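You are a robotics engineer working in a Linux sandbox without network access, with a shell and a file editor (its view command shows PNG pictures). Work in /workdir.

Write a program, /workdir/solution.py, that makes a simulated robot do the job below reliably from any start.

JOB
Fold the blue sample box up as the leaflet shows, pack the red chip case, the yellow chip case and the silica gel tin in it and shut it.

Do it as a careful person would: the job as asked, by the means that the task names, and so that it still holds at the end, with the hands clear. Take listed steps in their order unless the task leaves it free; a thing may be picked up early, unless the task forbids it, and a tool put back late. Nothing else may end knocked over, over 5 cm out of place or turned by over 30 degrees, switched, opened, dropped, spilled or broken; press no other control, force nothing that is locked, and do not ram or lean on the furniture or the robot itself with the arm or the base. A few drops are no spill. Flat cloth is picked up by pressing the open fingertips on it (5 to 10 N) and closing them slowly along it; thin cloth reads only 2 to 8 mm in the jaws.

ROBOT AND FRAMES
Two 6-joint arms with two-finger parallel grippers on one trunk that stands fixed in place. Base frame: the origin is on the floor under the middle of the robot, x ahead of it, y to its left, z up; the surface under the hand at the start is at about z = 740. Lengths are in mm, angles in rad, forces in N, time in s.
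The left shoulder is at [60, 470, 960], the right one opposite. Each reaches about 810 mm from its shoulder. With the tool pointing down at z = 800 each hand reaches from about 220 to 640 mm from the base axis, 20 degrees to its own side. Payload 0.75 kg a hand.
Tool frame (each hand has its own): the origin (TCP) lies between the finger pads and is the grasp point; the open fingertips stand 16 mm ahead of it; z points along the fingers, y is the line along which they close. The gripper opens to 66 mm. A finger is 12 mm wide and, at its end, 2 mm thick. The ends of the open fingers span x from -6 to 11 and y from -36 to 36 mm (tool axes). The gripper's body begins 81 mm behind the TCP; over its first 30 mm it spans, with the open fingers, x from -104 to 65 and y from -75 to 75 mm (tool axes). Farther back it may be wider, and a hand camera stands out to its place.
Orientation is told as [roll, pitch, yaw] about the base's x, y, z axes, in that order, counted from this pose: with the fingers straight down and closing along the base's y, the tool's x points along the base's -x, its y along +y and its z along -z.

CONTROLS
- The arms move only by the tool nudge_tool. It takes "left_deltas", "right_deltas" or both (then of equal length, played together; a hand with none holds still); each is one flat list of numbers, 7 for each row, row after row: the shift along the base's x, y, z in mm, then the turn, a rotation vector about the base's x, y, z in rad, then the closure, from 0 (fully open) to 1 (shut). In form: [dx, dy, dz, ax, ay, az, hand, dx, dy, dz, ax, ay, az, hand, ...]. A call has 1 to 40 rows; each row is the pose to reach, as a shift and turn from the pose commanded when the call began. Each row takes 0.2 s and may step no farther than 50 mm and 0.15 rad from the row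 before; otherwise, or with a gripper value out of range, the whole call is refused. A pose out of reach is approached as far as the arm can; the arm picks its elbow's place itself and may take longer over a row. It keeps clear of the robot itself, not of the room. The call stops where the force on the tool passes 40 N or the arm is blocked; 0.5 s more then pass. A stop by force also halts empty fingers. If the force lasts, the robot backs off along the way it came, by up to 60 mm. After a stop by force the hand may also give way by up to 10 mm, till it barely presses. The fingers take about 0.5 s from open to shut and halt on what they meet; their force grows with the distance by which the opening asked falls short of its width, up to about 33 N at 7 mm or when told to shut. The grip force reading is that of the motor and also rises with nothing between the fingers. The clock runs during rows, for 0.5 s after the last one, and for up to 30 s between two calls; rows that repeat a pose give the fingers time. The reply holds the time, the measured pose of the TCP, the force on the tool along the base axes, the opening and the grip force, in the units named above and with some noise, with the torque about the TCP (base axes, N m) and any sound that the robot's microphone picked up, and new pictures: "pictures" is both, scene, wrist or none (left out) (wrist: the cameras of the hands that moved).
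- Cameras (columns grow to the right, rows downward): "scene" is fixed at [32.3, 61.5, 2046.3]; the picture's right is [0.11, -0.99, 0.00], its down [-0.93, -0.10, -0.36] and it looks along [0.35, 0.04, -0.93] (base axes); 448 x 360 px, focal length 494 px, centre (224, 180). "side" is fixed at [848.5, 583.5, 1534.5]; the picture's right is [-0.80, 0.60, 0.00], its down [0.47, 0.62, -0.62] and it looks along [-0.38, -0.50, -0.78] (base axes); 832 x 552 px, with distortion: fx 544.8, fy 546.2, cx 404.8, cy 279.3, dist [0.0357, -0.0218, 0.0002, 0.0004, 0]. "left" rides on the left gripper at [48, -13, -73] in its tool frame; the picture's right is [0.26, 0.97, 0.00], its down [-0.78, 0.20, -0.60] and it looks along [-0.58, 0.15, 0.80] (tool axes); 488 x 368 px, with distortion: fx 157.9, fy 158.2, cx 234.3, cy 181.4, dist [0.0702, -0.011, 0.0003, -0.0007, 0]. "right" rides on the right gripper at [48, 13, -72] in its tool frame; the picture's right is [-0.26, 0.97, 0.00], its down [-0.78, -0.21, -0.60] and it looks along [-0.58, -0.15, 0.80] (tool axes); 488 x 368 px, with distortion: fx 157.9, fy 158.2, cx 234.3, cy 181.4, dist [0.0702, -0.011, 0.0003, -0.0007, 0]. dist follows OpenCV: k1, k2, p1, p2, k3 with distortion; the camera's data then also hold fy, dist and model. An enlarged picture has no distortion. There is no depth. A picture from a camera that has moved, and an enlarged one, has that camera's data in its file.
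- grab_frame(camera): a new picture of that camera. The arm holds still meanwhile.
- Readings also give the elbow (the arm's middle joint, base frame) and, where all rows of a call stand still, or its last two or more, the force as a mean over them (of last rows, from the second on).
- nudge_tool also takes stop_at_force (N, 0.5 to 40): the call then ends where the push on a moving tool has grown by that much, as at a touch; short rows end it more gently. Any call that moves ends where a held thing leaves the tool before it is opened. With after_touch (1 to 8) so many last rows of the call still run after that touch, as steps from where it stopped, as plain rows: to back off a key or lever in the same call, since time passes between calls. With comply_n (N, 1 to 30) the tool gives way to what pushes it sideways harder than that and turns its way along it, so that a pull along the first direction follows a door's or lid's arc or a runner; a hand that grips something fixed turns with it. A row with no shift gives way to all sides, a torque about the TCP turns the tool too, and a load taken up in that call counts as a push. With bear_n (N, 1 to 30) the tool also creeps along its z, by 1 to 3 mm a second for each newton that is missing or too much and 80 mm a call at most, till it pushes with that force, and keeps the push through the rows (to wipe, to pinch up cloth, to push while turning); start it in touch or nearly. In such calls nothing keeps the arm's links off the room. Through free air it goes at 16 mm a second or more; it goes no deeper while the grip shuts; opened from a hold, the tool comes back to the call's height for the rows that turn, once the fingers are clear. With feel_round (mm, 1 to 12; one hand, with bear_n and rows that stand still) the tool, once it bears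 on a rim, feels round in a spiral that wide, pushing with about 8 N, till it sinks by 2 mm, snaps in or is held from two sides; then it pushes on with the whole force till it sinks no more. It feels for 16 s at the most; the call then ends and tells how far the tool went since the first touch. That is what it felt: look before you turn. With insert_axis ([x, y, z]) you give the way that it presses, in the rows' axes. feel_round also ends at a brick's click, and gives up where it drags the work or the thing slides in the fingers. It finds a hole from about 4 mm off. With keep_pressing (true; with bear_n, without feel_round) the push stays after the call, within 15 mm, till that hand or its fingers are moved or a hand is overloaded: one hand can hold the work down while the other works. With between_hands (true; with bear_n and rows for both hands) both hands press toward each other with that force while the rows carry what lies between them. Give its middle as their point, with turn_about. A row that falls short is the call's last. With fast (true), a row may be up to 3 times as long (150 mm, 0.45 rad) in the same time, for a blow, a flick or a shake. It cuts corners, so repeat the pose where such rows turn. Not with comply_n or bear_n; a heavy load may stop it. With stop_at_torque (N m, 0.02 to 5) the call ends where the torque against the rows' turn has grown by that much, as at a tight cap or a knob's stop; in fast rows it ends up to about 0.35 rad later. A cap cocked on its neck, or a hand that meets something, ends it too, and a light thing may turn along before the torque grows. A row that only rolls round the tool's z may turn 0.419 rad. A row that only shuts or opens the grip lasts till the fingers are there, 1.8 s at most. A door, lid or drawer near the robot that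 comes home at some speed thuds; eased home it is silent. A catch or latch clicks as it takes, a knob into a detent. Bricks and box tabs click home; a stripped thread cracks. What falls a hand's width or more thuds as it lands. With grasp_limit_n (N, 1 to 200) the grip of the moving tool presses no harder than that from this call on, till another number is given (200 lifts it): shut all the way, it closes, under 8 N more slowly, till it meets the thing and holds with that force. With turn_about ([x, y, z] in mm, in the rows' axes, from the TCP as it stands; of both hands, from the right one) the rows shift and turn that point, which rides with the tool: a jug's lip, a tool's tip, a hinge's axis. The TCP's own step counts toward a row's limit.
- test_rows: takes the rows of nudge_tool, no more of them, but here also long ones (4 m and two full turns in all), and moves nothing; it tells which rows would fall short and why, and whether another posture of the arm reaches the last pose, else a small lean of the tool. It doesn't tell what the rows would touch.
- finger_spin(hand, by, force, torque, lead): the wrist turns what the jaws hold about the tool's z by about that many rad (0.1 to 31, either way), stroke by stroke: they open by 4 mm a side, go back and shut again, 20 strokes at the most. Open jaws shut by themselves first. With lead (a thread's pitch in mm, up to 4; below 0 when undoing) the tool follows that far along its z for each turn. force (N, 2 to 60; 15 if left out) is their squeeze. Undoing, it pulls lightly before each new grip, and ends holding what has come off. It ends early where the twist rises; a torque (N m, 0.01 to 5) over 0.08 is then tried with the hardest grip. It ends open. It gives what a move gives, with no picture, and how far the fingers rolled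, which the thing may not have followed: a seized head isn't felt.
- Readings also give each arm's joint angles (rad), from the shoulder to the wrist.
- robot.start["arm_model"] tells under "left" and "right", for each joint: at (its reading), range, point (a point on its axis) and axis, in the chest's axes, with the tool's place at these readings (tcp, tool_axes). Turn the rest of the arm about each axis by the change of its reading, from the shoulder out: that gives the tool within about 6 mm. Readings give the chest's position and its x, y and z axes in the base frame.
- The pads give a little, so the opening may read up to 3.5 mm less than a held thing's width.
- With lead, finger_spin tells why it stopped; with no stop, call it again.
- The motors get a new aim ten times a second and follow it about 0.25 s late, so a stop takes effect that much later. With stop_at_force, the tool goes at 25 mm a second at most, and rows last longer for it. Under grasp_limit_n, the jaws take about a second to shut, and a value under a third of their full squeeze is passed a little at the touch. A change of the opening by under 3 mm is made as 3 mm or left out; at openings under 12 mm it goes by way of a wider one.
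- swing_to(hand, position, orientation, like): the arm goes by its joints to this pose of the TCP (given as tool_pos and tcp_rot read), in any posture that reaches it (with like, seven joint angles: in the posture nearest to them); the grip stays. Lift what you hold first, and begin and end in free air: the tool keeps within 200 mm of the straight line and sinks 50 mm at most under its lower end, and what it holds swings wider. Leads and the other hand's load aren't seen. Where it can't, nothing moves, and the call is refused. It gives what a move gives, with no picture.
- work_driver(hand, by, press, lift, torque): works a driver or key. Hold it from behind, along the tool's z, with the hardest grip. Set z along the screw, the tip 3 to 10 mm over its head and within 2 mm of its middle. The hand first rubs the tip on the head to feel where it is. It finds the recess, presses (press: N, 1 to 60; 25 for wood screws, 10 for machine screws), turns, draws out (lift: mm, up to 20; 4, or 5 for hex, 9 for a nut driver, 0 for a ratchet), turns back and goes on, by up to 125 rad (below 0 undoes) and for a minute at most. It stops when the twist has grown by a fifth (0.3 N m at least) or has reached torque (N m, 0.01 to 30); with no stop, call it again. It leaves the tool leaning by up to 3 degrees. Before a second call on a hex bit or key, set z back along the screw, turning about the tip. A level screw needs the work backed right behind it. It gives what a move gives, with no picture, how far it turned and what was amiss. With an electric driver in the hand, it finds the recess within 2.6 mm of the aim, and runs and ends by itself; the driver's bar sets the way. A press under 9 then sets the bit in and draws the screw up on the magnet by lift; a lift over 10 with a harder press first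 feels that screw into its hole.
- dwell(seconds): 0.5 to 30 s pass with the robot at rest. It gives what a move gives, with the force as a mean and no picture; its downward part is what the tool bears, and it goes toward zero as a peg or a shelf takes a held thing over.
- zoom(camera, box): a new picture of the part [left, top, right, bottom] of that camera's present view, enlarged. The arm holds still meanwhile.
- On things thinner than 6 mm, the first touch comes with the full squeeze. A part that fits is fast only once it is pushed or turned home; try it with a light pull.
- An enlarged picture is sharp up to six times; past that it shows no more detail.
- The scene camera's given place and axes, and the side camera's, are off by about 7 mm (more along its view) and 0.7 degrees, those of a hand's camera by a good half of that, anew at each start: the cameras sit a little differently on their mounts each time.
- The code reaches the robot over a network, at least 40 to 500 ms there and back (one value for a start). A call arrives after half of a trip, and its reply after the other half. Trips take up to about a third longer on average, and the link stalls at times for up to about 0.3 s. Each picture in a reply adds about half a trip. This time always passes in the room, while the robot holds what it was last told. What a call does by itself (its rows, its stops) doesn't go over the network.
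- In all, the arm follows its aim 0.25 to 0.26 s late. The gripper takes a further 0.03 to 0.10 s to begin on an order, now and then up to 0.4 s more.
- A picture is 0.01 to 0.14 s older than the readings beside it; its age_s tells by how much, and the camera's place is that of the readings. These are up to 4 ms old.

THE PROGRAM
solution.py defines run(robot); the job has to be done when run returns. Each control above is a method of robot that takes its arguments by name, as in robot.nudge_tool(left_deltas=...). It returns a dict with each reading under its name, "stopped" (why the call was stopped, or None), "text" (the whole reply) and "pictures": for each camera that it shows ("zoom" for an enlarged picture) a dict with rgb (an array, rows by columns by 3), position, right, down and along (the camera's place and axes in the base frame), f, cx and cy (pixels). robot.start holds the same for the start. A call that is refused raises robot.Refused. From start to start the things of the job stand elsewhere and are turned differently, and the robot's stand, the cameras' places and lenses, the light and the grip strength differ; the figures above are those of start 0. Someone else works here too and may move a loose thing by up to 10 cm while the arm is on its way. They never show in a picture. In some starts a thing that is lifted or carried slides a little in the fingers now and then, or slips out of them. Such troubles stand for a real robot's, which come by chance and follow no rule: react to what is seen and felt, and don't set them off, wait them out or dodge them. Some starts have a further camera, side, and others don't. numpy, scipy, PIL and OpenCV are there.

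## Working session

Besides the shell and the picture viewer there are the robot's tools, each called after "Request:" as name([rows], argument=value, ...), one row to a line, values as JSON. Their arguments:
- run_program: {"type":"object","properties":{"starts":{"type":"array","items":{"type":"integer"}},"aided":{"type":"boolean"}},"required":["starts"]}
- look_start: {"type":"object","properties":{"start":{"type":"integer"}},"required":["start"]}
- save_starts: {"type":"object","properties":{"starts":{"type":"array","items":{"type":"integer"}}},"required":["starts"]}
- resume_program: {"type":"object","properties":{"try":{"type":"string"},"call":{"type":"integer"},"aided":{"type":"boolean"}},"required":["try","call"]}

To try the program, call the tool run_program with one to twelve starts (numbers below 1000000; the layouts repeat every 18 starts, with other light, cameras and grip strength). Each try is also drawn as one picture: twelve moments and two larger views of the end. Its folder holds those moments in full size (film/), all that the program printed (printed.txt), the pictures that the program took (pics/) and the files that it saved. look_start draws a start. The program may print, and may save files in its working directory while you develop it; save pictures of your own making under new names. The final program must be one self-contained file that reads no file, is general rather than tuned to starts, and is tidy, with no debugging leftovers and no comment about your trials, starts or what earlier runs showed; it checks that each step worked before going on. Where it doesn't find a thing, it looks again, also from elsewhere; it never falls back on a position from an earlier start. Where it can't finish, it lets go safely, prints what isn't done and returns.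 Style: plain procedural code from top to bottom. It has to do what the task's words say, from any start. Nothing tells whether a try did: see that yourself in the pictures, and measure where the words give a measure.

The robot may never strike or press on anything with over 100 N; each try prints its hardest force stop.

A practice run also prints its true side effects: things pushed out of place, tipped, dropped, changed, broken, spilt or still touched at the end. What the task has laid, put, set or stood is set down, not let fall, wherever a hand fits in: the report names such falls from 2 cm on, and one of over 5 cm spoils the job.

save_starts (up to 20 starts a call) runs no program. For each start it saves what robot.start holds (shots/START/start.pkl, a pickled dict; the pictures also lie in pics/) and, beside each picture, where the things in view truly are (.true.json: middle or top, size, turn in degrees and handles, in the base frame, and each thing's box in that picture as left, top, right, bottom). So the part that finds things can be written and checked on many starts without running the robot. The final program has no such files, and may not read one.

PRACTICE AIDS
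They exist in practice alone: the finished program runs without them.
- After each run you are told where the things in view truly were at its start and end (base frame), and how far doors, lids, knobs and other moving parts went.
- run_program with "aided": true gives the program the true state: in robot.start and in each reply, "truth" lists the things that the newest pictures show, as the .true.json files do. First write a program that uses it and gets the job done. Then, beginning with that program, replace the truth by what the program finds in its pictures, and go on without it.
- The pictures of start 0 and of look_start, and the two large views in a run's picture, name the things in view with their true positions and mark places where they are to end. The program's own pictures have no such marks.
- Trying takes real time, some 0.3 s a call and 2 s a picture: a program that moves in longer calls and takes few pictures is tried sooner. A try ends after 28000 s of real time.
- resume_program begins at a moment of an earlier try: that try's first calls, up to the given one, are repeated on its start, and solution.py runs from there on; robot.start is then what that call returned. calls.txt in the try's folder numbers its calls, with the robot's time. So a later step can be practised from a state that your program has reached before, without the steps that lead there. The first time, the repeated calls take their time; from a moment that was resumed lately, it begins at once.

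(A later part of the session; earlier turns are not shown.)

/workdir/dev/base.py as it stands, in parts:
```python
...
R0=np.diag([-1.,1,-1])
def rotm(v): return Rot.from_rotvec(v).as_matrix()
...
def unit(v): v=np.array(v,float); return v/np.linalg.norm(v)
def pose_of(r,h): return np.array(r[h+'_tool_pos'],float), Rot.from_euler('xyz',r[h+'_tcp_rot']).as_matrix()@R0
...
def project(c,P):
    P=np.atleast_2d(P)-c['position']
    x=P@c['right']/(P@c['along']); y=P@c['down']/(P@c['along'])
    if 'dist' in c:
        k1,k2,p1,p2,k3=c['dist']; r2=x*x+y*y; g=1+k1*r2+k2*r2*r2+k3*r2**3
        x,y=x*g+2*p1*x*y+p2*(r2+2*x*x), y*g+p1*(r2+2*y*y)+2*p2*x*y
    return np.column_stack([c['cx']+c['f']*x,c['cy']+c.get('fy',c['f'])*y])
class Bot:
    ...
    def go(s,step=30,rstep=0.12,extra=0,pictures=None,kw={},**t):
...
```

```bash
cd /workdir; cat > tools/mosaic.py <<'E'
import sys; sys.path.insert(0,'/workdir/dev')
from base import *
log=pickle.load(open('runs/004_start0/log.pkl','rb'))
c=np.array([433.8,20.2,742.7]); B=rotm([0,0,np.radians(-2.55)])
S=4
us=np.arange(-160,160,1/S); vs=np.arange(-220,370,1/S)
V,U=np.meshgrid(vs,us)
P=c+np.stack([U.ravel(),V.ravel(),0*U.ravel()],1)@B.T
out=np.zeros(U.shape+(3,),np.float32); W=np.zeros(U.shape,np.float32)
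for r in log[:8]:
    k=r['pictures']['zoom']; px=project(k,P).astype(np.float32)-0.5
    mx=px[:,0].reshape(U.shape); my=px[:,1].reshape(U.shape)
    w=cv2.remap(np.ones((360,448),np.float32),mx,my,cv2.INTER_NEAREST)
    out+=cv2.remap(k['rgb'],mx,my,cv2.INTER_CUBIC)*w[...,None]; W+=w
out=(out/np.maximum(W,1)[...,None]).astype(np.uint8)
np.save('view/mosaic.npy',out)
g=out.copy()
cv2.imwrite('view/a.png',cv2.resize(g[...,::-1],None,fx=0.75,fy=0.75,interpolation=cv2.INTER_AREA))
f=cv2.GaussianBlur(out.astype(np.float32),(0,0),1.2); m=((f[...,2]-f[...,0])>25).astype(np.uint8)
cs,_=cv2.findContours(m,cv2.RETR_LIST,cv2.CHAIN_APPROX_NONE)
for k in sorted(cs,key=cv2.contourArea)[::-1][:3]:
    a=cv2.approxPolyDP(k,2.5,True)[:,0]
    print([(float(us[y]),float(vs[x])) for x,y in a])
E
python3 tools/mosaic.py
```

```text
[(-55.5, -193.75), (-43.5, -193.75), (-40.75, -196.75), (-10.0, -197.0), (-7.0, -194.0), (47.75, -194.25), (51.0, -197.25), (81.0, -197.5), (84.75, -194.25), (97.0, -194.25), (98.5, -182.5), (100.75, -139.75), (105.25, -138.0), (105.75, -92.5), (104.0, -87.0), (105.25, -83.75), (107.0, -84.75), (107.25, -143.25), (143.25, -143.5), (153.75, -123.25), (153.75, -85.25), (155.75, -83.0), (156.75, 49.25), (156.0, 53.75), (156.75, 61.5), (156.5, 85.75), (154.5, 88.0), (154.75, 124.5), (144.5, 145.25), (108.5, 145.25), (107.75, 142.25), (107.5, 88.0), (105.75, 87.25), (104.5, 90.25), (104.75, 141.0), (104.0, 142.25), (100.75, 143.0), (100.75, 147.25), (101.75, 148.25), (109.0, 149.75), (117.75, 155.5), (126.5, 165.0), (135.25, 178.25), (144.25, 196.0), (144.5, 282.25), (142.25, 284.25), (101.75, 300.5), (101.25, 306.5), (99.75, 307.75), (96.25, 307.75), (95.25, 309.0), (84.75, 348.5), (83.25, 350.5), (-38.5, 350.25), (-40.5, 347.0), (-51.75, 308.0), (-55.75, 307.75),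 (-57.25, 306.5), (-57.75, 300.25), (-99.25, 283.5), (-100.25, 282.0), (-100.5, 196.0), (-92.5, 179.75), (-83.5, 165.75), (-73.0, 154.75), (-65.75, 150.0), (-58.5, 148.25), (-58.0, 143.5), (-61.25, 142.5), (-61.75, 140.75), (-61.75, 91.0), (-63.25, 87.5), (-64.75, 88.0), (-65.0, 145.5), (-101.0, 145.5), (-111.5, 125.25), (-111.5, 88.75), (-113.5, 86.75), (-114.0, -82.25), (-112.25, -83.5), (-112.0, -85.25), (-112.25, -121.75), (-101.5, -142.5), (-65.75, -142.25), (-65.5, -84.0), (-64.75, -83.0), (-63.25, -83.75), (-64.25, -137.0), (-63.75, -138.0), (-60.5, -138.25), (-59.75, -139.25), (-56.75, -193.0)]
[(47.75, -81.0), (48.5, -77.0), (83.75, -77.0), (85.25, -78.25), (85.0, -81.25), (82.75, -82.0), (48.75, -81.75)]
[(-43.5, -80.25), (-43.5, -77.5), (-41.75, -76.5), (-7.5, -76.75), (-6.25, -77.5), (-7.0, -81.5), (-42.75, -81.25)]
```

View /workdir/view/a.png

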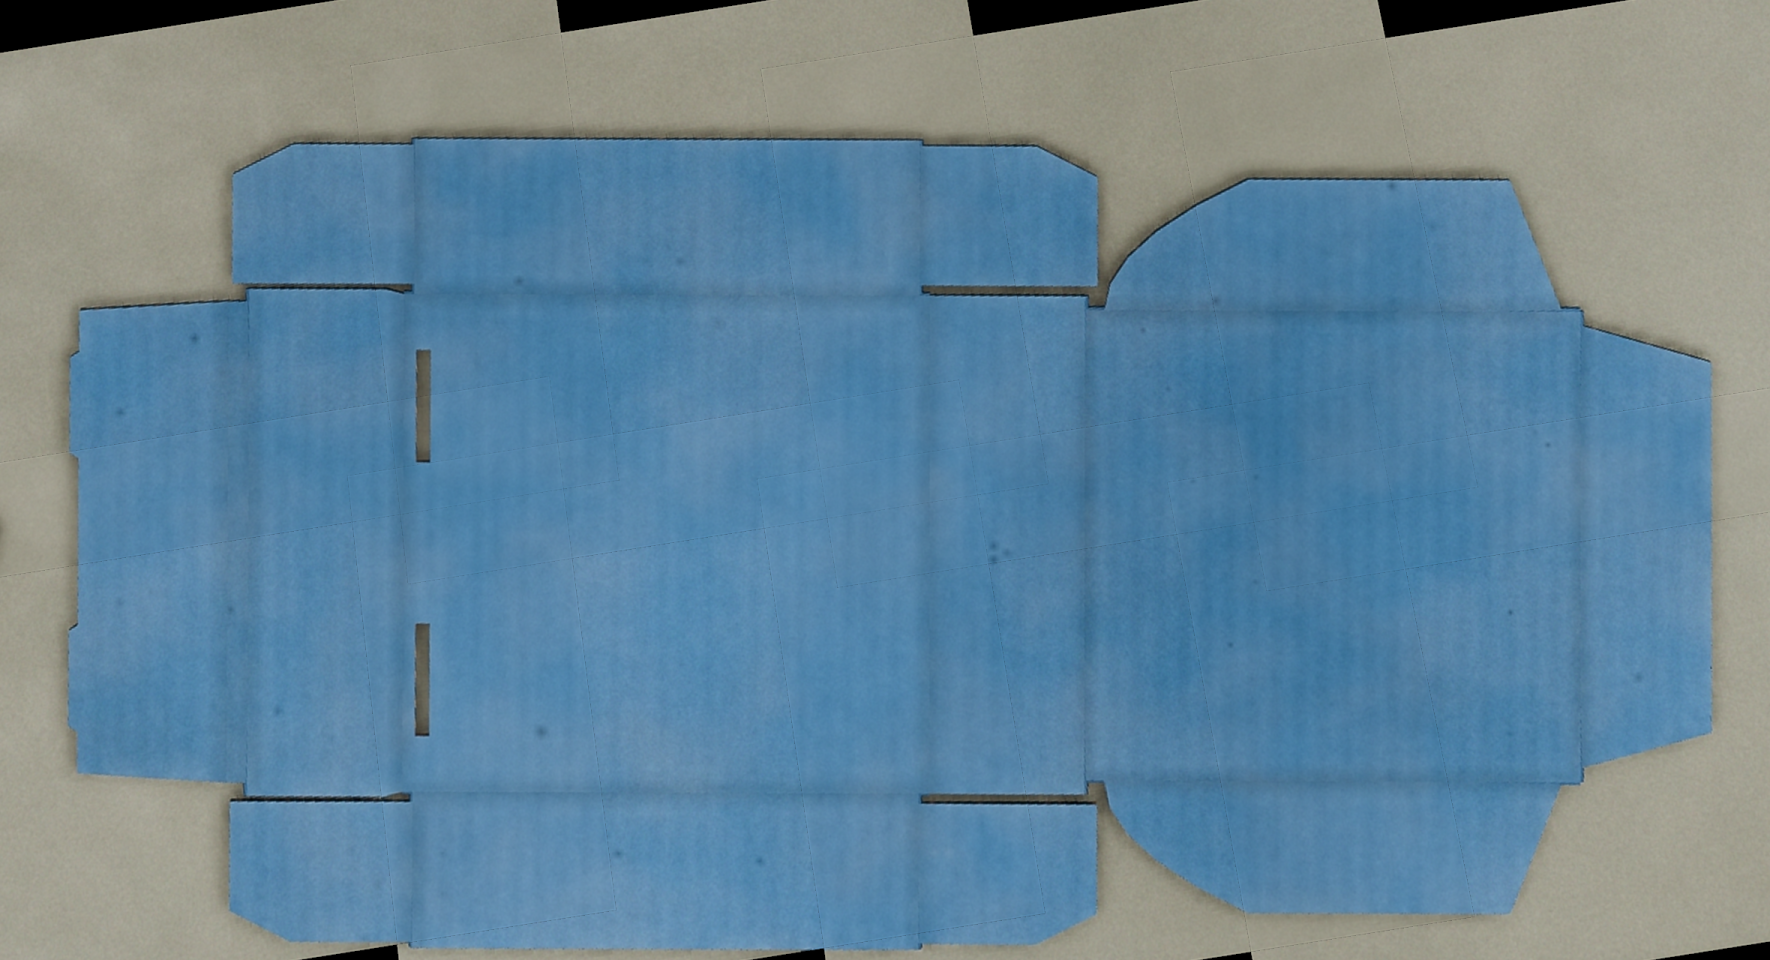

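```bash
cd /workdir; cat > dev/model.py <<'E'
from base import *
T=2.7
HALF=[(0,-192),(27,-192),(30,-195),(60,-195),(63,-192),(75,-192),(78.7,-137.6),(83.1,-137.6),None,(84.8,-141.5),(120.2,-141.5),(130.6,-121.5),(130.6,-83.2),(132.7,-83.2),(132.7,83.2),(130.6,83.2),(130.6,121.5),(120.2,141.5),(84.8,141.5),None,
(77.8,143.8),(85.7,145.4),(93.5,150.5),(103,160.6),(111.7,174),(120.1,190.7),(120.1,276),(77.8,293),(77.8,300.4),(72,300.4),(60.2,342),(0,342)]
def outline(step=5):
    P=[];D=[]
    for a,b in zip(HALF,HALF[1:]):
        if a is None or b is None: continue
        a=np.array(a,float);b=np.array(b,float); L=np.linalg.norm(b-a)
        if L<7: continue
        n=max(1,int((L-4)/step)); d=(b-a)/L
        for t in np.linspace(2,L-2,2*n+1)[1::2]:
            for s in(1,-1):
                P.append([s*(a+d*t)[0],(a+d*t)[1],0]); D.append([s*d[1],-d[0],0])
    return np.array(P),np.array(D)
E
cat > tools/calfit.py <<'E'
import sys; sys.path.insert(0,'/workdir/dev')
from model import *
from scipy.optimize import least_squares
from scipy.ndimage import map_coordinates
P0,N0=outline()
def moved(c,x):
    R=rotm(x[3:]); d=dict(c); d['position']=c['position']+x[:3]
    for k in('right','down','along'): d[k]=R@c[k]
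    return d
def feat(rgb):
    f=cv2.GaussianBlur(rgb.astype(np.float32),(0,0),0.7)
    return f[...,2]-f[...,0], f.sum(2)/3
def edges(c,F,P,N,rng):
    bl,lum=F
    z=(P-c['position'])@c['along']; px=project(c,P); t=project(c,P+np.cross(N,[0,0,1]))-px
    n=np.column_stack([t[:,1],-t[:,0]]); n/=np.linalg.norm(n,axis=1)[:,None]
    n*=np.sign(((project(c,P+N)-px)*n).sum(1))[:,None]
    s=np.arange(-rng-3,rng+3.01,0.5); Q=px[:,None]+s[None,:,None]*n[:,None]-0.5
    B=map_coordinates(bl,[Q[...,1],Q[...,0]],order=1,cval=np.nan); L=map_coordinates(lum,[Q[...,1],Q[...,0]],order=1,cval=np.nan)
    g=np.nan_to_num(B[:,4:-8]-B[:,8:-4])
    g[~((B[:,:-12]>25)&(B[:,12:]<B[:,:-12]*0.4)&(L[:,12:]>60))]=0
    k=g.argmax(1); i=np.arange(len(P)); ok=(g[i,k]>8)&(z>20)&(k>0)&(k<g.shape[1]-1)&(np.linalg.norm(P-c['position'],axis=1)<2.2*z)
    k=np.clip(k,1,g.shape[1]-2); a,b_,d=g[i,k-1],g[i,k],g[i,k+1]
    off=s[k+6]+0.5*np.clip(0.5*(a-d)/np.minimum(a-2*b_+d,-1e-6),-1,1)
    return ok,px+off[:,None]*n,n
def fit(c,P,N):
    F=feat(c['rgb']); x=np.zeros(6)
    for rng in(24,16,10,6,3,2):
        ok,q,n=edges(moved(c,x),F,P,N,rng)
        f=lambda x:np.r_[((project(moved(c,x),P[ok])-q[ok])*n[ok]).sum(1),x[:3]/30*rng/6,x[3:]/0.15*rng/6]
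        s=least_squares(f,x,loss='cauchy',f_scale=rng/5,x_scale=[1,1,1,.005,.005,.005]); x=s.x
    cov=np.linalg.inv(s.jac.T@s.jac)*0.3**2
    return x,ok,q,n,np.sqrt(np.mean(np.minimum(s.fun[:-6]**2,1))),np.sqrt(np.diag(cov))
if __name__=='__main__':
    log=pickle.load(open('runs/004_start0/log.pkl','rb'))
    B=rotm([0,0,np.radians(-2.52)]); P=P0@B.T+[433.9,20.2,742.7]; N=N0@B.T
    out=[];ims=[]
    for r in log[8:]:
        h=r['hand']; c=r['pictures'][h]; x,ok,q,n,rms,sd=fit(c,P,N)
        p,R=pose_of(r,h); tip=p+16*R[:,2]; tt=c['position']+x[:3]+rotm(x[3:])@(tip-c['position'])
        print(h[0],ok.sum(),round(rms,2),'tip',np.round(tt-tip,1),'rot',np.round(np.degrees(x[3:]),1),'sd',np.round(sd[:3].max(),1),np.round(r[h+'_joint angles'],1)[[0,1,3,4,5,6]],'cmd',np.round(p-r['cmd'][0]))
        out.append(dict(h=h,c={k:v for k,v in c.items() if k!='rgb'},P=P[ok],q=q[ok],n=n[ok],x=x,j=np.array(r[h+'_joint angles']),p=p,R=R,rms=rms,F=r[h+'_ft_force']))
        im=cv2.resize(c['rgb'],None,fx=2,fy=2)
        for u,v in project(moved(c,x),P): cv2.circle(im,(int(np.clip(2*u,-9,1e4)),int(np.clip(2*v,-9,1e4))),1,(255,0,0),-1)
        ims.append(im)
    pickle.dump(out,open('view/cal.pkl','wb'))
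    cv2.imwrite('view/a.png',cv2.resize(np.vstack([np.hstack(ims[i:i+3]) for i in (0,30)]),None,fx=0.55,fy=0.55,interpolation=cv2.INTER_AREA)[...,::-1])
E
python3 tools/calfit.py | awk 'NR%3==1'
```

```text
l 42 0.23 tip [-8.9  2.  -4.7] rot [ 5.  -1.7 -3.9] sd 13.4 [0.8 0.8 1.3 0.5 0.2 0.7] cmd [-2.  3. -5.]
l 128 0.25 tip [ 0.9  5.3 -3.5] rot [ 4.4 -0.8 -3.8] sd 0.9 [ 0.8  0.5  1.3  0.2  1.2 -1.5] cmd [  1.  -1. -10.]
l 122 0.2 tip [-2.4  5.4 -5. ] rot [ 2.8 -0.4 -5.4] sd 0.7 [ 0.7  0.2  1.9  0.6  0.9 -1.2] cmd [-1.  3. -6.]
l 194 0.28 tip [ 0.2  3.4 -1.2] rot [ 4.1  1.7 -3.5] sd 0.2 [ 0.5  0.7  1.1  0.1  1.3 -2.2] cmd [ -2.   4. -16.]
l 70 0.11 tip [ 15.4 -11.7   5.2] rot [ 3.3 -5.2 -2.5] sd 5.2 [ 0.9  0.3  2.3 -2.   0.4  1.9] cmd [-1. -3.  5.]
l 129 0.17 tip [-4.3  0.6 -5. ] rot [ 2.9 -0.2 -5.3] sd 0.5 [ 0.5  0.6  1.4  0.7  1.  -1.1] cmd [-4.  5. -3.]
l 89 0.17 tip [ 5.1  7.9 -0.7] rot [ 4.1 -0.6 -4. ] sd 0.7 [ 0.8  0.5  1.5 -0.   1.   0.6] cmd [-4.  4. -9.]
l 40 0.18 tip [-3.8 -3.   9. ] rot [ 6.4 -3.5 -1. ] sd 7.9 [ 0.9  0.5  1.5 -0.7  0.7  0.2] cmd [ -3.   0. -13.]
l 118 0.19 tip [ 7.1  4.6 -4.2] rot [ 4.6 -2.3 -3.1] sd 0.9 [ 1.   0.4  1.7 -0.4  0.5  0.5] cmd [ -5.   4. -14.]
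l 88 0.26 tip [-5.2  1.4 -8.6] rot [ 3.8 -1.4 -5. ] sd 2.6 [0.8 0.5 1.7 0.6 0.3 0.8] cmd [-1.  2.  4.]
r 44 0.14 tip [-7.2 -9.3  5.8] rot [-3.6 -2.7  3.1] sd 23.3 [ 1.1  1.1  0.7 -0.9  0.9  1.4] cmd [-3. -7. -3.]
r 156 0.24 tip [ 3.3 -2.6  0.1] rot [-2.4 -0.4  4.1] sd 0.4 [ 0.9  0.8  1.1 -0.2  1.  -0.7] cmd [ -3.  -5. -14.]
r 87 0.11 tip [-0.2 -2.2  0. ] rot [-1.3 -2.3  4.4] sd 1.9 [ 1.   0.8  1.3  0.6  0.7 -2.4] cmd [-2. -4. -5.]
r 106 0.22 tip [ 4.6 -4.  -2.9] rot [-2.8 -1.6  3.9] sd 0.8 [ 1.   0.8  1.1 -0.3  0.9  0.8] cmd [-1. -4. -1.]
r 126 0.35 tip [ 4.9 -1.5 -0.9] rot [-3.3 -0.9  3.3] sd 1.2 [ 1.1  0.4  1.5 -0.4  0.7  1.9] cmd [-4. -5. -1.]
r 96 0.27 tip [ 4.7 -2.4 -2.2] rot [-2.6 -1.5  4. ] sd 1.6 [ 0.9  0.7  1.3 -0.3  0.7  0.3] cmd [-5. -3. -2.]
r 142 0.16 tip [ 1.6 -3.6 -0.7] rot [-1.7 -1.8  4. ] sd 1.0 [ 0.8  0.8  1.   0.2  1.  -0.8] cmd [-1. -4. -2.]
r 178 0.18 tip [-0.5 -2.6 -4.6] rot [-0.7 -3.2  3.6] sd 0.5 [ 0.9  0.6  1.7  1.3  0.5 -0.3] cmd [ -1.  -2. -10.]
r 136 0.15 tip [ 1.3 -0.3 -2.1] rot [-1.2 -2.6  3.7] sd 0.6 [ 0.8  0.8  1.   0.6  1.  -1.3] cmd [-4. -2. -0.]
r 181 0.33 tip [ 2.4  0.5 -2.3] rot [-1.4 -0.3  4.3] sd 0.4 [ 1.   0.5  1.3 -0.   1.4 -1. ] cmd [-12.  13.  -9.]
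```

View /workdir/view/a.png

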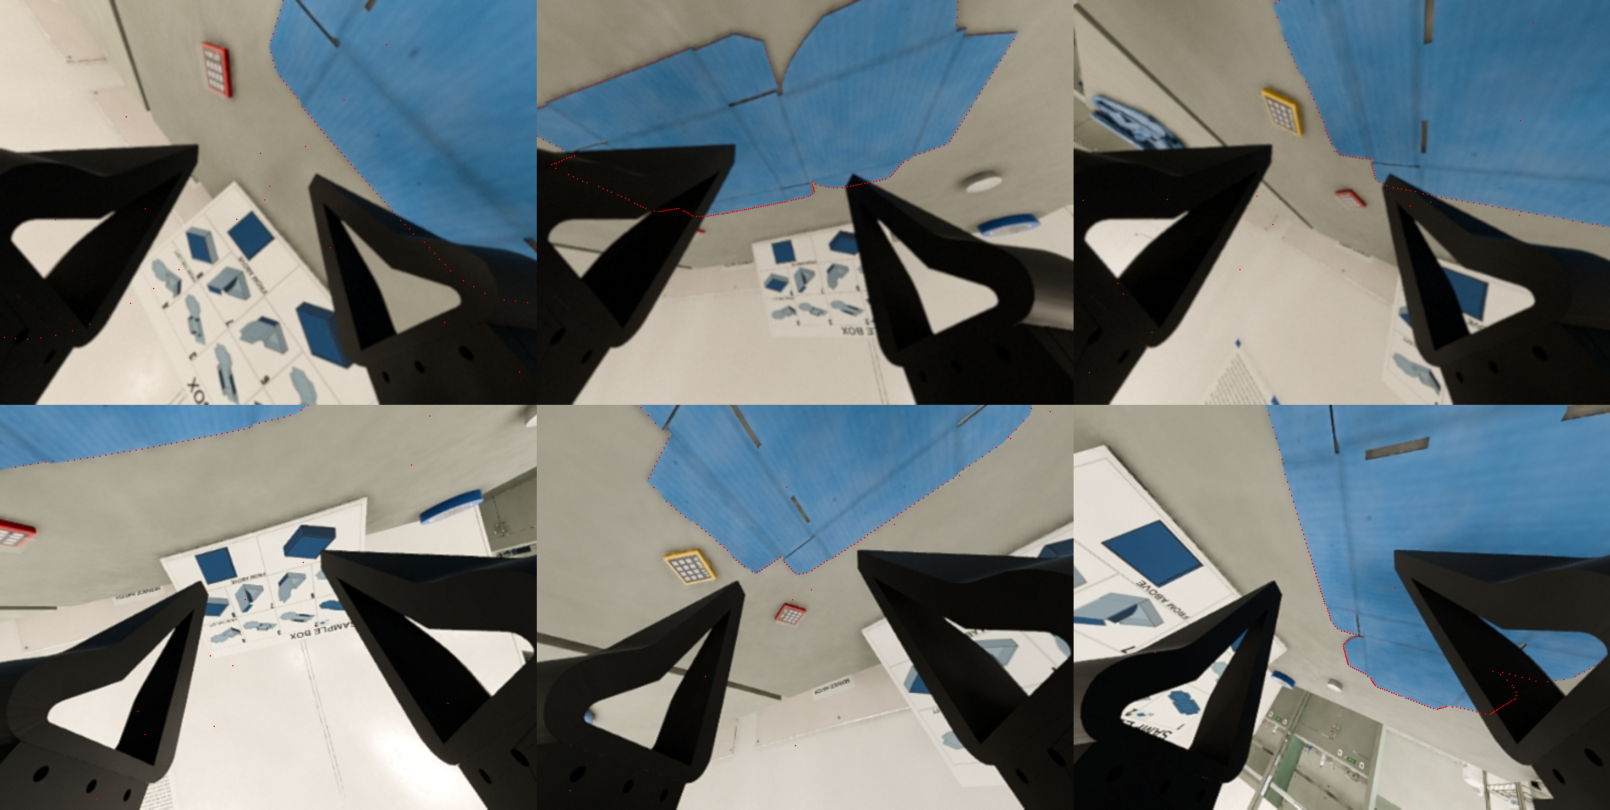

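```bash
cd /workdir; cat > tools/kinfit.py <<'E'
import sys; sys.path.insert(0,'/workdir/dev')
from model import *
from scipy.optimize import least_squares
np.set_printoptions(suppress=True,linewidth=200,precision=2)
D=pickle.load(open('view/cal.pkl','rb'))
def chain(q,h):
    m=1 if h=='left' else -1
    Rz=lambda a:rotm([0,0,a]); Ry=lambda a:rotm([0,a,0])
    s=np.array([60,470.*m,960]); A=[np.array([0,0,1.])]; Pt=[s]
    R=Rz(-m*q[0])@Ry(q[1]); A.append(R[:,1]); Pt.append(s); e=s+R@[60,0,300]; M=[(0.79,s+R@[20,0,226],1)]
    R=R@Ry(q[3]); A+=[R[:,1],R[:,2]]; Pt+=[e,e]; w=e+R@[0,0,300]; M+=[(0.32,e+R@[0,0,106],2),(0.41,e+R@[0,0,251],3)]
    R=R@Rz(-m*q[4])@Ry(q[5]); A+=[R[:,1],R[:,2]]; Pt+=[w,w]; M+=[(0.115,w+R@[0,0,47],4)]
    R=R@Rz(-m*q[6]); M+=[(0.59,w+R@[-10,0,115],5)]
    tau=np.array([sum(np.dot(A[j],np.cross((c-Pt[j])/1000,[0,0,-9.81*ms])) for ms,c,k in M if k>=j) for j in range(6)])
    return np.array(A),np.array(Pt),tau
for d in D: d['A'],d['Pt'],d['tau']=chain(d['j'],d['h'])
def corr(d,dq):
    R=np.eye(3); t=np.zeros(3)
    for a,p,x in zip(d['A'],d['Pt'],dq):
        Q=rotm(a*x); t=t+R@(p-Q@p); R=R@Q
    return R,t
def cam(d,x,extra=None):
    tau=d['tau']
    dq=x[:6]+x[6:12]*tau+x[12:18]*np.tanh(tau/0.03)
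    if extra is not None: dq=dq+extra
    R,t=corr(d,dq); c=dict(d['c'])
    c['position']=R@(c['position']+d['R']@x[18:21])+t+x[24:27]
    Q=R@d['R']@rotm(x[21:24])@d['R'].T
    for k in('right','down','along'): c[k]=Q@c[k]
    return c
def res(d,c): return ((project(c,d['P'])-d['q'])*d['n']).sum(1)
if __name__=='__main__':
  for h in('left','right'):
    E=[d for d in D if d['h']==h and len(d['P'])>60 and d['rms']<0.4]
    for name,sd in [('offs',[.05]*6+[1e-6]*12+[4]*3+[.01]*3+[1e-3]*3),('offs+k',[.05]*6+[.02]*6+[1e-6]*6+[4]*3+[.01]*3+[1e-3]*3),('all',[.05]*6+[.02]*6+[.01]*6+[4]*3+[.01]*3+[1e-3]*3),('all+base',[.05]*6+[.02]*6+[.01]*6+[4]*3+[.01]*3+[10]*3)]:
        sd=np.array(sd)
        f=lambda z:np.concatenate([res(d,cam(d,z*sd))*0.3 for d in E]+[z])
        s=least_squares(f,np.zeros(27),loss='soft_l1'); x=s.x*sd
        print(h,name,len(E),'rms',np.sqrt(np.mean(s.fun[:-27]**2))/0.3,'\n  off',np.degrees(x[:6]),'k',np.degrees(x[6:12]),'b',np.degrees(x[12:18]),'\n  cam',x[18:21],np.degrees(x[21:24]),'base',x[24:])
    for d in E[:14]:
        s=least_squares(lambda e:np.r_[res(d,cam(d,x,e))/0.5,e/0.01],np.zeros(6)); print('   ',np.degrees(s.x),d['tau'],np.array(d['F']))
E
python3 tools/kinfit.py
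```

```text
left offs 28 rms 1.177354168196075 
  off [-0.41  1.09 -1.27  3.34  2.72  1.96] k [ 0. -0. -0. -0.  0. -0.] b [ 0.  0. -0. -0.  0. -0.] 
  cam [-2.16  2.6  -1.42] [ 0.22 -0.24  0.22] base [ 0. -0. -0.]
left offs+k 28 rms 0.9504509691404267 
  off [-0.4   2.88 -2.62  3.31  2.96  1.99] k [ 0.   -0.15  0.2  -0.7  -0.05 -0.6 ] b [ 0.  0. -0. -0.  0. -0.] 
  cam [-2.08  2.27 -4.58] [ 0.19 -0.22  0.16] base [ 0. -0.  0.]
left all 28 rms 0.9025999130165843 
  off [-0.4   2.76 -2.58  3.32  2.87  2.  ] k [ 0.   -0.14  0.22 -0.42 -0.53  0.01] b [-0.    0.08 -0.08 -0.08  0.15 -0.17] 
  cam [-2.13  2.41 -4.68] [ 0.21 -0.22  0.16] base [ 0. -0.  0.]
left all+base 28 rms 0.5140035640797237 
  off [-0.89  0.29 -0.66  3.17  2.72  1.76] k [-0.    0.    0.21 -0.2  -0.55 -0.02] b [ 0.    0.01 -0.03  0.    0.03 -0.09] 
  cam [-1.46  0.95 -3.37] [ 0.01 -0.25  0.06] base [ 9.65 -2.18 -1.65]
    [-0.14  0.    0.4   0.69 -0.45 -0.64] [ 0.    4.69  2.99 -0.14  0.22  0.  ] [ 3.4 -3.6 -2.1]
    [-0.02 -0.17  0.23  0.11 -0.07 -0.02] [ 0.    8.33  3.59  0.1   0.44 -0.03] [-5.4  4.4  0.8]
    [-0.39 -0.   -0.11  0.48  0.12 -0.55] [0.   7.13 3.44 0.16 0.12 0.01] [ 3.7 -5.8 -1. ]
    [ 0.01  0.04  0.28  0.35 -0.27 -0.42] [ 0.    8.53  3.61 -0.44  0.14  0.01] [-2.2  7.9 -1. ]
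    [-0.03  0.07 -0.29  0.05  0.26 -0.13] [0.   8.37 3.53 0.06 0.11 0.  ] [-6.6  5.3 -1.6]
    [-0.17 -0.2   0.2   0.26 -0.14 -0.1 ] [ 0.    5.36  3.16  0.3   0.07 -0.01] [ 4.3 -3.8  0. ]
    [-0.23  0.05 -0.21  0.33  0.22 -0.31] [0.   7.51 3.49 0.05 0.18 0.01] [-4.1  4.4 -1.7]
    [ 0.   -0.17  0.15  0.25  0.11  0.03] [0.   9.27 3.74 0.42 0.25 0.02] [-7.2  6.1 -1. ]
    [-0.13  0.25 -0.43  0.13  0.38 -0.34] [ 0.    8.    3.25  0.09 -0.05  0.  ] [ 5.5 -2.2 -1.5]
    [-0.04 -0.18  0.17  0.16 -0.06 -0.17] [ 0.    7.77  3.17  0.06 -0.01 -0.  ] [ 5.7 -3.1 -1.9]
    [-0.26 -0.17  0.79  0.78 -0.72 -0.98] [ 0.    5.03  3.27 -0.19  0.19  0.01] [ 1.6 -3.6 -1.2]
    [ 0.25  0.49 -0.44  0.22 -0.07  0.06] [ 0.    4.89  2.37 -0.15 -0.41  0.02] [ 0.1 -0.4  2.4]
    [-0.31 -0.01  0.2   0.4  -0.23 -0.64] [0.   7.91 3.31 0.01 0.08 0.  ] [-3.3  5.1 -0.1]
    [-0.09 -0.41  0.99  0.29 -0.82 -0.4 ] [ 0.    7.92  3.35 -0.1   0.12 -0.  ] [ 2.5 -3.6 -2.3]
right offs 26 rms 0.555648927267245 
  off [ 0.05  0.26 -0.11 -1.01  0.51 -3.91] k [-0. -0.  0. -0.  0. -0.] b [ 0. -0.  0. -0.  0. -0.] 
  cam [-1.79 -3.23  0.01] [-0.2   0.09 -0.09] base [0. 0. 0.]
right offs+k 26 rms 0.4999282804959165 
  off [ 0.05  0.74 -0.85 -1.03  0.47 -3.9 ] k [ 0.   -0.05  0.21 -0.37 -0.09 -0.11] b [-0.  0. -0. -0.  0. -0.] 
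  cam [-1.53 -2.87 -0.53] [-0.14  0.06 -0.08] base [0. 0. 0.]
right all 26 rms 0.49624423797984596 
  off [ 0.05  0.76 -0.81 -1.03  0.48 -3.92] k [ 0.   -0.05  0.2  -0.11 -0.2   0.06] b [-0.    0.03 -0.03 -0.06  0.02 -0.02] 
  cam [-1.46 -2.83 -0.65] [-0.14  0.05 -0.07] base [0. 0. 0.]
right all+base 26 rms 0.4276222281508848 
  off [ 0.2   1.14 -0.57 -0.91  0.35 -3.81] k [ 0.   -0.06  0.13  0.43  0.1   0.05] b [ 0.    0.04 -0.02 -0.07 -0.01 -0.01] 
  cam [-0.99 -2.19  1.54] [-0.03 -0.06 -0.08] base [ 2.23 -0.52  6.15]
    [ 0.06  0.06 -0.01 -0.03 -0.11  0.17] [0.   8.08 3.48 0.15 0.09 0.  ] [5.2 7.  0.6]
    [ 0.03 -0.47  0.69 -0.36 -0.11  0.39] [ 0.    8.5   3.51  0.13  0.29 -0.02] [0.6 1.  1.2]
    [ 0.   -0.37  0.54 -0.17 -0.09  0.18] [ 0.    8.43  3.44  0.09  0.19 -0.02] [-1.7 -1.2 -1.8]
    [ 0.08  0.05  0.18 -0.62 -0.4   0.46] [ 0.    5.91  2.66 -0.04  0.43 -0.03] [ 2.8  3.  -1.9]
    [ 0.   -0.22  0.21 -0.35  0.05  0.16] [ 0.    8.1   3.27 -0.27  0.14 -0.03] [-2.2 -3.6  0.1]
    [ 0.32 -0.15  0.14 -0.67 -0.28  0.84] [ 0.    4.82  3.29 -0.18  0.29 -0.03] [ 3.4  2.3 -0.6]
    [ 0.25 -0.28  0.21  0.16 -0.41  0.11] [ 0.    7.    2.88 -0.28 -0.25 -0.02] [-2.9 -1.7  2.1]
    [-0.03  0.02  0.28 -0.26 -0.46  0.18] [0.   8.48 3.66 0.19 0.33 0.01] [-3.2 -5.1 -0.6]
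    [-0.17 -0.38  0.39  0.06  0.21 -0.19] [ 0.    7.79  3.45 -0.17  0.22  0.02] [ 3.   6.2 -1.7]
    [-0.16 -0.11 -0.32  0.49  0.57 -0.43] [0.   6.62 2.9  0.04 0.07 0.  ] [ 2.5  5.1 -2.5]
    [-0.    0.22 -0.48  0.17  0.43 -0.04] [0.   6.91 3.46 0.24 0.24 0.03] [-1.3 -2.1  0.3]
    [ 0.16  0.2  -0.1  -0.41 -0.18  0.45] [ 0.    8.89  3.69  0.19  0.27 -0.  ] [-5.9 -6.5 -0.6]
    [ 0.33 -0.02 -0.   -0.37  0.1   0.63] [0.   6.95 3.5  0.14 0.23 0.  ] [3.5 5.2 0.1]
    [ 0.12  0.15  0.02 -0.65 -0.3   0.77] [ 0.    8.08  3.38  0.13  0.28 -0.01] [-3.  -3.8  1.6]
```

```bash
cd /workdir; cat > tools/kinfit2.py <<'E'
import sys; sys.path.insert(0,'/workdir/tools')
from kinfit import *
def cam2(d,x):
    tau=d['tau']; q=d['j'][[0,1,3,4,5,6]]
    Jt=np.array([np.dot(d['A'][j],np.cross((d['p']-d['Pt'][j])/1000,d['F'])) for j in range(6)])
    dq=x[:6]+x[6:12]*tau+x[12:18]*np.tanh(tau/0.03)+x[30:36]*np.sin(q)+x[36:42]*np.cos(q)+x[45:51]*np.tanh(Jt/0.5)+x[54:60]*np.sin(2*q)+x[60:66]*np.cos(2*q)
    R,t=corr(d,dq); c=dict(d['c'])
    Pt=d['Pt']
    p=c['position']+d['R']@x[18:21]+x[42]*unit(Pt[2]-Pt[1])+x[43]*unit(Pt[4]-Pt[2])+x[44]*d['A'][1]
    Bq=rotm(x[27:30])
    c['position']=Bq@(R@p+t-Pt[0])+Pt[0]+x[24:27]
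    Q=Bq@R@d['R']@rotm(x[21:24])@d['R'].T
    for k in('right','down','along'): c[k]=Q@c[k]
    c['f']=c['f']*(1+x[51]); c['fy']=c['fy']*(1+x[51]); c['cx']+=x[52]; c['cy']+=x[53]
    return c
G={'off':(range(6),.05),'k':(range(6,12),.02),'b':(range(12,18),.01),'camp':(range(18,21),4),'camr':(range(21,24),.01),'base':(range(24,27),10),'baser':(range(27,29),.02),'sin':(range(30,42),.01),'len':(range(42,45),3),'fr':(range(45,51),.005),'f':([51],.01),'c':([52,53],2),'sin2':(range(54,66),.01)}
B0=['off','camp','camr','base']
for h in('left','right'):
    E=[d for d in D if d['h']==h and len(d['P'])>60 and d['rms']<0.4]
    for d in E:
        for k in 'Pqn': d[k]=d[k][::3]
    for ex in [[],['k'],['b'],['baser'],['sin'],['len'],['fr'],['f','c'],['sin2'],['k','baser','sin','len','fr','f','c']]:
        idx=np.concatenate([list(G[g][0]) for g in B0+ex]); sd=np.concatenate([[G[g][1]]*len(G[g][0]) for g in B0+ex])
        def X(z): x=np.zeros(66); x[idx]=z*sd; return x
        s=least_squares(lambda z:np.concatenate([res(d,cam2(d,X(z)))*0.8 for d in E]+[z]),np.zeros(len(idx)),loss='soft_l1',max_nfev=12); x=X(s.x)
        print(h,'rms %.3f'%(np.sqrt(np.mean(s.fun[:-len(idx)]**2))/0.8),*[g+str(x[list(G[g][0])]*(57.3 if G[g][1]<1 else 1)) for g in (B0+ex if len(ex) in (0,7) else ex+['base'])])
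E
python3 tools/kinfit2.py
```

```text
left rms 0.576 off[-0.88  0.52 -0.31  3.17  2.81  1.78] camp[-1.56  1.06 -2.99] camr[ 0.05 -0.27  0.07] base[ 8.95 -1.44 -0.98]
left rms 0.520 k[-0.   -0.    0.21 -0.19 -0.46 -0.78] base[ 9.72 -2.03 -1.32]
left rms 0.575 b[ 0.    0.02 -0.01  0.01 -0.01 -0.03] base[ 9.08 -1.44 -0.82]
left rms 0.470 baser[ 0.08 -0.6 ] base[ 7.86 -1.89 -2.86]
left rms 0.516 sin[ 0.17 -0.06 -0.03 -0.02 -0.01  0.06  0.29 -0.37  0.07 -0.43 -0.14  0.06] base[11.16 -2.23 -3.52]
left rms 0.497 len[-0.4  -0.92 -3.76] base[10.86 -0.87 -0.91]
left rms 0.528 fr[-0.02  0.07 -0.07  0.09  0.1   0.01] base[ 9.44 -1.34 -0.21]
left rms 0.571 f[0.24] c[-0.13  0.04] base[ 9.21 -1.42 -1.15]
left rms 0.533 sin2[ 0.13 -0.11  0.02 -0.   -0.06  0.    0.08 -0.19 -0.02 -0.16 -0.05  0.02] base[11.4  -2.35 -3.56]
left rms 0.338 off[-1.   -0.02 -0.56  3.37  2.61  1.63] camp[-0.73  1.28 -1.31] camr[ 0.11 -0.39  0.01] base[10.83 -2.17  2.11] k[-0.    0.04  0.32  0.33 -0.12 -0.63] baser[ 0.11 -0.37] sin[ 0.    0.2  -0.3   0.01  0.06 -0.01  0.08 -0.12 -0.34 -0.26 -0.05  0.12] len[-2.52  0.78 -1.62] fr[-0.03  0.02 -0.09  0.16  0.11  0.  ] f[0.25] c[ 0.22 -0.02]
right rms 0.470 off[ 0.22  0.33  0.23 -0.88  0.38 -3.76] camp[-1.15 -2.6   1.  ] camr[-0.08 -0.01 -0.14] base[3.41 0.56 4.02]
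right rms 0.436 k[-0.   -0.06  0.14  0.14  0.1   0.19] base[ 1.97 -0.8   6.48]
right rms 0.467 b[-0.    0.01  0.01 -0.02  0.02 -0.02] base[3.31 0.6  3.78]
right rms 0.406 baser[-0.23 -0.32] base[2.83 0.9  1.74]
right rms 0.409 sin[ 0.48 -0.38  0.24  0.09 -0.15  0.06  0.02  0.11  0.3   0.26  0.09 -0.11] base[3.32 0.5  3.67]
right rms 0.453 len[-0.15 -0.17  3.36] base[ 6.43 -1.02  3.61]
right rms 0.462 fr[-0.03  0.01 -0.03  0.02  0.03  0.01] base[2.91 0.75 4.62]
right rms 0.466 f[0.09] c[0.29 0.11] base[3.27 0.64 3.93]
right rms 0.410 sin2[ 0.17 -0.08  0.16  0.04  0.01  0.04 -0.19  0.19 -0.04  0.1   0.08 -0.03] base[3.11 0.59 3.59]
right rms 0.359 off[ 0.08  1.03 -0.27 -0.98  0.38 -3.72] camp[-1.48 -1.79  1.46] camr[-0.1   0.04 -0.1 ] base[2.14 0.15 3.72] k[ 0.   -0.1   0.06  0.34  0.01  0.21] baser[-0.18 -0.28] sin[ 0.1   0.06  0.14  0.16 -0.22  0.05  0.15  0.13  0.31  0.16  0.13 -0.09] len[ 0.24 -0.44  0.06] fr[-0.02 -0.   -0.01  0.01  0.02 -0.  ] f[-0.04] c[ 0.49 -0.39]
```

```bash
cd /workdir; cat > tools/servo.py <<'E'
import sys; sys.path.insert(0,'/workdir/tools')
from kinfit import *
log=pickle.load(open('runs/004_start0/log.pkl','rb'))[8:]
I=[0,1,3,4,5,6]
for h in('left','right'):
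    L=[r for r in log if r['hand']==h]; prev=None; A=[]
    for r in L:
        qc=ik(*r['cmd'],h); q=ik(*pose_of(r,h),h)
        if prev is not None:
            tau=chain(q,h)[2]; A.append((np.degrees(q-qc)[I],np.degrees(qc-prev)[I],tau))
            if h=='left' and len(A)<16: print(A[-1][0],np.round(A[-1][1]),tau[1:5])
        prev=qc
    e,d,t=map(np.array,zip(*A))
    for j in range(6):
        X=np.column_stack([np.ones(len(e)),np.sign(d[:,j]),t[:,j]]); ok=(abs(d[:,j])>3)&(abs(e[:,j])<3); c=np.linalg.lstsq(X[ok],e[ok,j],rcond=None)[0]
        print(h,j,np.round(c,3).tolist(),np.std(e[ok,j]-X[ok]@c).round(2))
E
python3 tools/servo.py
```

```text
[-0.25  0.27 -0.12  0.56 -0.2  -0.62] [ 10. -39.  49. -50.  23.   1.] [ 4.68  2.99 -0.14  0.22]
[-0.35 -0.66  1.55  1.05 -0.36 -1.12] [ -0.  36. -48.  47. -11. -36.] [8.32 3.59 0.1  0.44]
[-0.36  2.32 -2.08  1.01  2.17 -0.36] [ -5. -17.   6. -17.  39. -91.] [7.12 3.44 0.16 0.12]
[-0.14 -0.57  1.69  0.19 -1.06 -0.59] [ 22.  20. -26. -47.   4. 153.] [ 8.52  3.61 -0.44  0.14]
[-0.37 -0.    0.59  0.92  0.24  0.  ] [ -32.   -2.   -4.   40.   14. -103.] [8.37 3.53 0.06 0.11]
[-0.63  1.1  -0.43  0.59  1.69 -0.34] [  2. -33.  61.  31. -33. -32.] [5.35 3.16 0.3  0.07]
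[-0.63  0.21 -0.53  1.52  1.83 -1.04] [  7.  21. -35. -34.  11.   5.] [7.5  3.49 0.06 0.18]
[-0.21  1.25 -1.77 -0.19  2.56  0.96] [ -5.  23. -33.  38.  -4. -32.] [9.26 3.74 0.42 0.25]
[-0.36  2.82 -1.98  0.19  2.45 -0.28] [-15. -16.  26. -33.  16. -33.] [ 7.99  3.24  0.09 -0.05]
[-0.58  2.09 -1.38  1.05  1.89 -0.8 ] [ 5. -2.  7. -4. -4. 56.] [ 7.76  3.17  0.07 -0.01]
[-0.22  0.71 -0.16  0.77 -0.48 -1.12] [ 27. -31.  37. -22. -20. 113.] [ 5.02  3.27 -0.19  0.19]
[-0.   -0.96 -0.11  0.32 -1.18 -0.66] [ -5.   9.  22. -91. -22.  66.] [ 4.88  2.37 -0.15 -0.41]
[-0.58 -0.37  1.05  0.97  0.03 -0.79] [   4.   24.  -64.  110.   42. -133.] [7.9  3.31 0.01 0.08]
[-0.19  0.69  1.39  0.15 -0.83 -0.56] [ 7. -1.  0. -3. -5. 80.] [ 7.91  3.35 -0.1   0.12]
[-0.58 -0.11  1.09  0.98  0.56 -0.86] [ -37.   -3.   12.   45.  -11. -115.] [7.52 3.25 0.36 0.04]
left 0 [-0.253, -0.039, 0.0] 0.27
left 1 [-2.716, -0.757, 0.412] 0.76
left 2 [3.246, -0.565, -0.913] 0.95
left 3 [0.574, -0.506, 1.231] 0.97
left 4 [0.311, 0.28, -0.52] 1.11
left 5 [-0.644, -0.001, -28.227] 0.94
right 0 [-0.079, 0.045, 0.0] 0.43
right 1 [-0.808, -0.596, 0.183] 0.78
right 2 [-2.157, 0.045, 0.642] 1.3
right 3 [0.476, 0.055, 1.113] 1.01
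right 4 [0.659, -0.136, -0.375] 1.24
right 5 [-0.455, 0.146, -0.022] 1.01
```

```bash
cd /workdir; cat > solution.py <<'E'
import sys; sys.path.insert(0,'/workdir/dev')
from base import *
def run(robot):
    b=Bot(robot); log=[]
    b.go(right=(np.array([270,-430,1050.]),R0,0))
    for p,tilt,az in [([430,20,800],35,-50),([350,200,800],0,-50),([520,0,800],60,-60)]:
        p=np.array(p,float); R=rotm([0,0,np.radians(az)])@rotm([0,-np.radians(tilt),0])@R0
        b.r=robot.swing_to(hand='left',position=p.tolist(),orientation=Rot.from_matrix(R@R0).as_euler('xyz').tolist()); b.cmd['left']=(p,R)
        log.append(dict(b.r,cmd=(p,R)))
        for d in (np.array([0,0,1.]),unit(p-[60,470,800]),np.cross([0,0,1],unit(p-[60,470,800]))):
            for s in [4,8,12,16,20,24,20,16,12,8,4,0,-4,-8,-12,-6,0]:
                r=b.go(left=(p+d*s,R,0),extra=2); log.append(dict(r,cmd=b.cmd['left']))
        for ax in range(3):
            for s in [1,2,4,8,7,6,4,0]:
                r=b.go(left=(p,R@rotm(np.eye(3)[ax]*np.radians(s)),0),extra=2); log.append(dict(r,cmd=b.cmd['left']))
    pickle.dump(log,open('log.pkl','wb'))
E
```

```text
(no output)
```

Request:
run_program(starts=[0])

```text
start 0: the program ran to its end; ended at 292 s after 229 calls; force stops 0; side effects: none; picture: runs/005_start0/film.png
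truly, at the start (base frame, mm): blue sample box middle [434.0, 20.0, 741.0], turned -3.0 degrees; red chip case middle [616.0, -199.0, 749.0], turned -67.0 degrees; blue sample box inside top [434.0, 22.0, 743.0], turned -3.0 degrees; yellow chip case middle [430.0, -234.0, 749.0], turned 151.0 degrees; silica gel tin middle [633.0, 447.0, 748.0], turned -105.0 degrees; blue sample box left front ear middle [322.0, -87.0, 741.0], turned to -0.0 degrees (shut 90.0, open 0.0); blue sample box left lid wing middle [347.0, 247.0, 741.0], turned to 0.0 degrees (shut 90.0, open 0.0); blue sample box wall top middle [428.0, -121.0, 741.0], turned to -0.0 degrees (shut 90.0, open 0.0); blue sample box inner wall middle [426.0, -149.0, 741.0], turned to -0.0 degrees (shut 90.0, open 0.0); blue sample box front wall middle [429.0, -92.0, 741.0], turned to -0.0 degrees (shut 90.0, open 0.0); blue sample box left back ear middle [332.0, 137.0, 741.0], turned to 0.0 degrees (shut 90.0, open 0.0); blue sample box lid middle [443.0, 239.0, 741.0], turned to 0.0 degrees (shut 90.0, open 0.0); blue sample box back wall middle [439.0, 132.0, 741.0], turned to -0.0 degrees (shut 90.0, open 0.0); blue sample box left side middle [327.0, 25.0, 741.0], turned to -0.0 degrees (shut 90.0, open 0.0); blue sample box lid flap middle [448.0, 342.0, 741.0], turned to 0.0 degrees (shut 90.0, open 0.0); blue sample box right lid wing middle [540.0, 238.0, 741.0], turned to 0.0 degrees (shut 90.0, open 0.0)
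truly, at the end (base frame, mm): blue sample box middle [434.0, 20.0, 742.0], turned -3.0 degrees; red chip case middle [616.0, -199.0, 749.0], turned -67.0 degrees; blue sample box inside top [434.0, 22.0, 743.0], turned -3.0 degrees; yellow chip case middle [430.0, -234.0, 749.0], turned 151.0 degrees; silica gel tin middle [633.0, 447.0, 748.0], turned -105.0 degrees; blue sample box right side middle [541.0, 16.0, 741.0], turned to -0.0 degrees (shut 90.0, open 0.0); blue sample box right front ear middle [536.0, -97.0, 742.0], turned to 0.0 degrees (shut 90.0, open 0.0); blue sample box right back ear middle [546.0, 127.0, 742.0], turned to -0.0 degrees (shut 90.0, open 0.0); blue sample box front wall middle [429.0, -92.0, 742.0], turned to 0.0 degrees (shut 90.0, open 0.0); blue sample box wall top middle [428.0, -121.0, 742.0], turned to -0.0 degrees (shut 90.0, open 0.0); blue sample box back wall middle [439.0, 132.0, 742.0], turned to -0.0 degrees (shut 90.0, open 0.0); blue sample box inner wall middle [426.0, -149.0, 742.0], turned to -0.0 degrees (shut 90.0, open 0.0); blue sample box left side middle [327.0, 25.0, 741.0], turned to -0.0 degrees (shut 90.0, open 0.0); blue sample box left front ear middle [322.0, -87.0, 742.0], turned to 0.0 degrees (shut 90.0, open 0.0); blue sample box left back ear middle [332.0, 137.0, 742.0], turned to 0.0 degrees (shut 90.0, open 0.0); blue sample box right lid wing middle [540.0, 238.0, 741.0], turned to 0.0 degrees (shut 90.0, open 0.0)
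truly, parts that move: blue sample box left front ear turns from 90 (shut) to 0 (open) degrees: -0 at the start, -0 to -0 on the way, 0 at the end; blue sample box left lid wing turns from 90 (shut) to 0 (open) degrees: 0 at the start, 0 to 0 on the way, 0 at the end; blue sample box wall top turns from 90 (shut) to 0 (open) degrees: -0 at the start, -0 to -0 on the way, -0 at the end; blue sample box inner wall turns from 90 (shut) to 0 (open) degrees: -0 at the start, -0 to -0 on the way, -0 at the end; blue sample box front wall turns from 90 (shut) to 0 (open) degrees: -0 at the start, -0 to -0 on the way, 0 at the end; blue sample box left back ear turns from 90 (shut) to 0 (open) degrees: 0 at the start, 0 to 0 on the way, 0 at the end; blue sample box lid turns from 90 (shut) to 0 (open) degrees: 0 at the start, 0 to 0 on the way, 0 at the end; blue sample box back wall turns from 90 (shut) to 0 (open) degrees: -0 at the start, -0 to -0 on the way, -0 at the end
```

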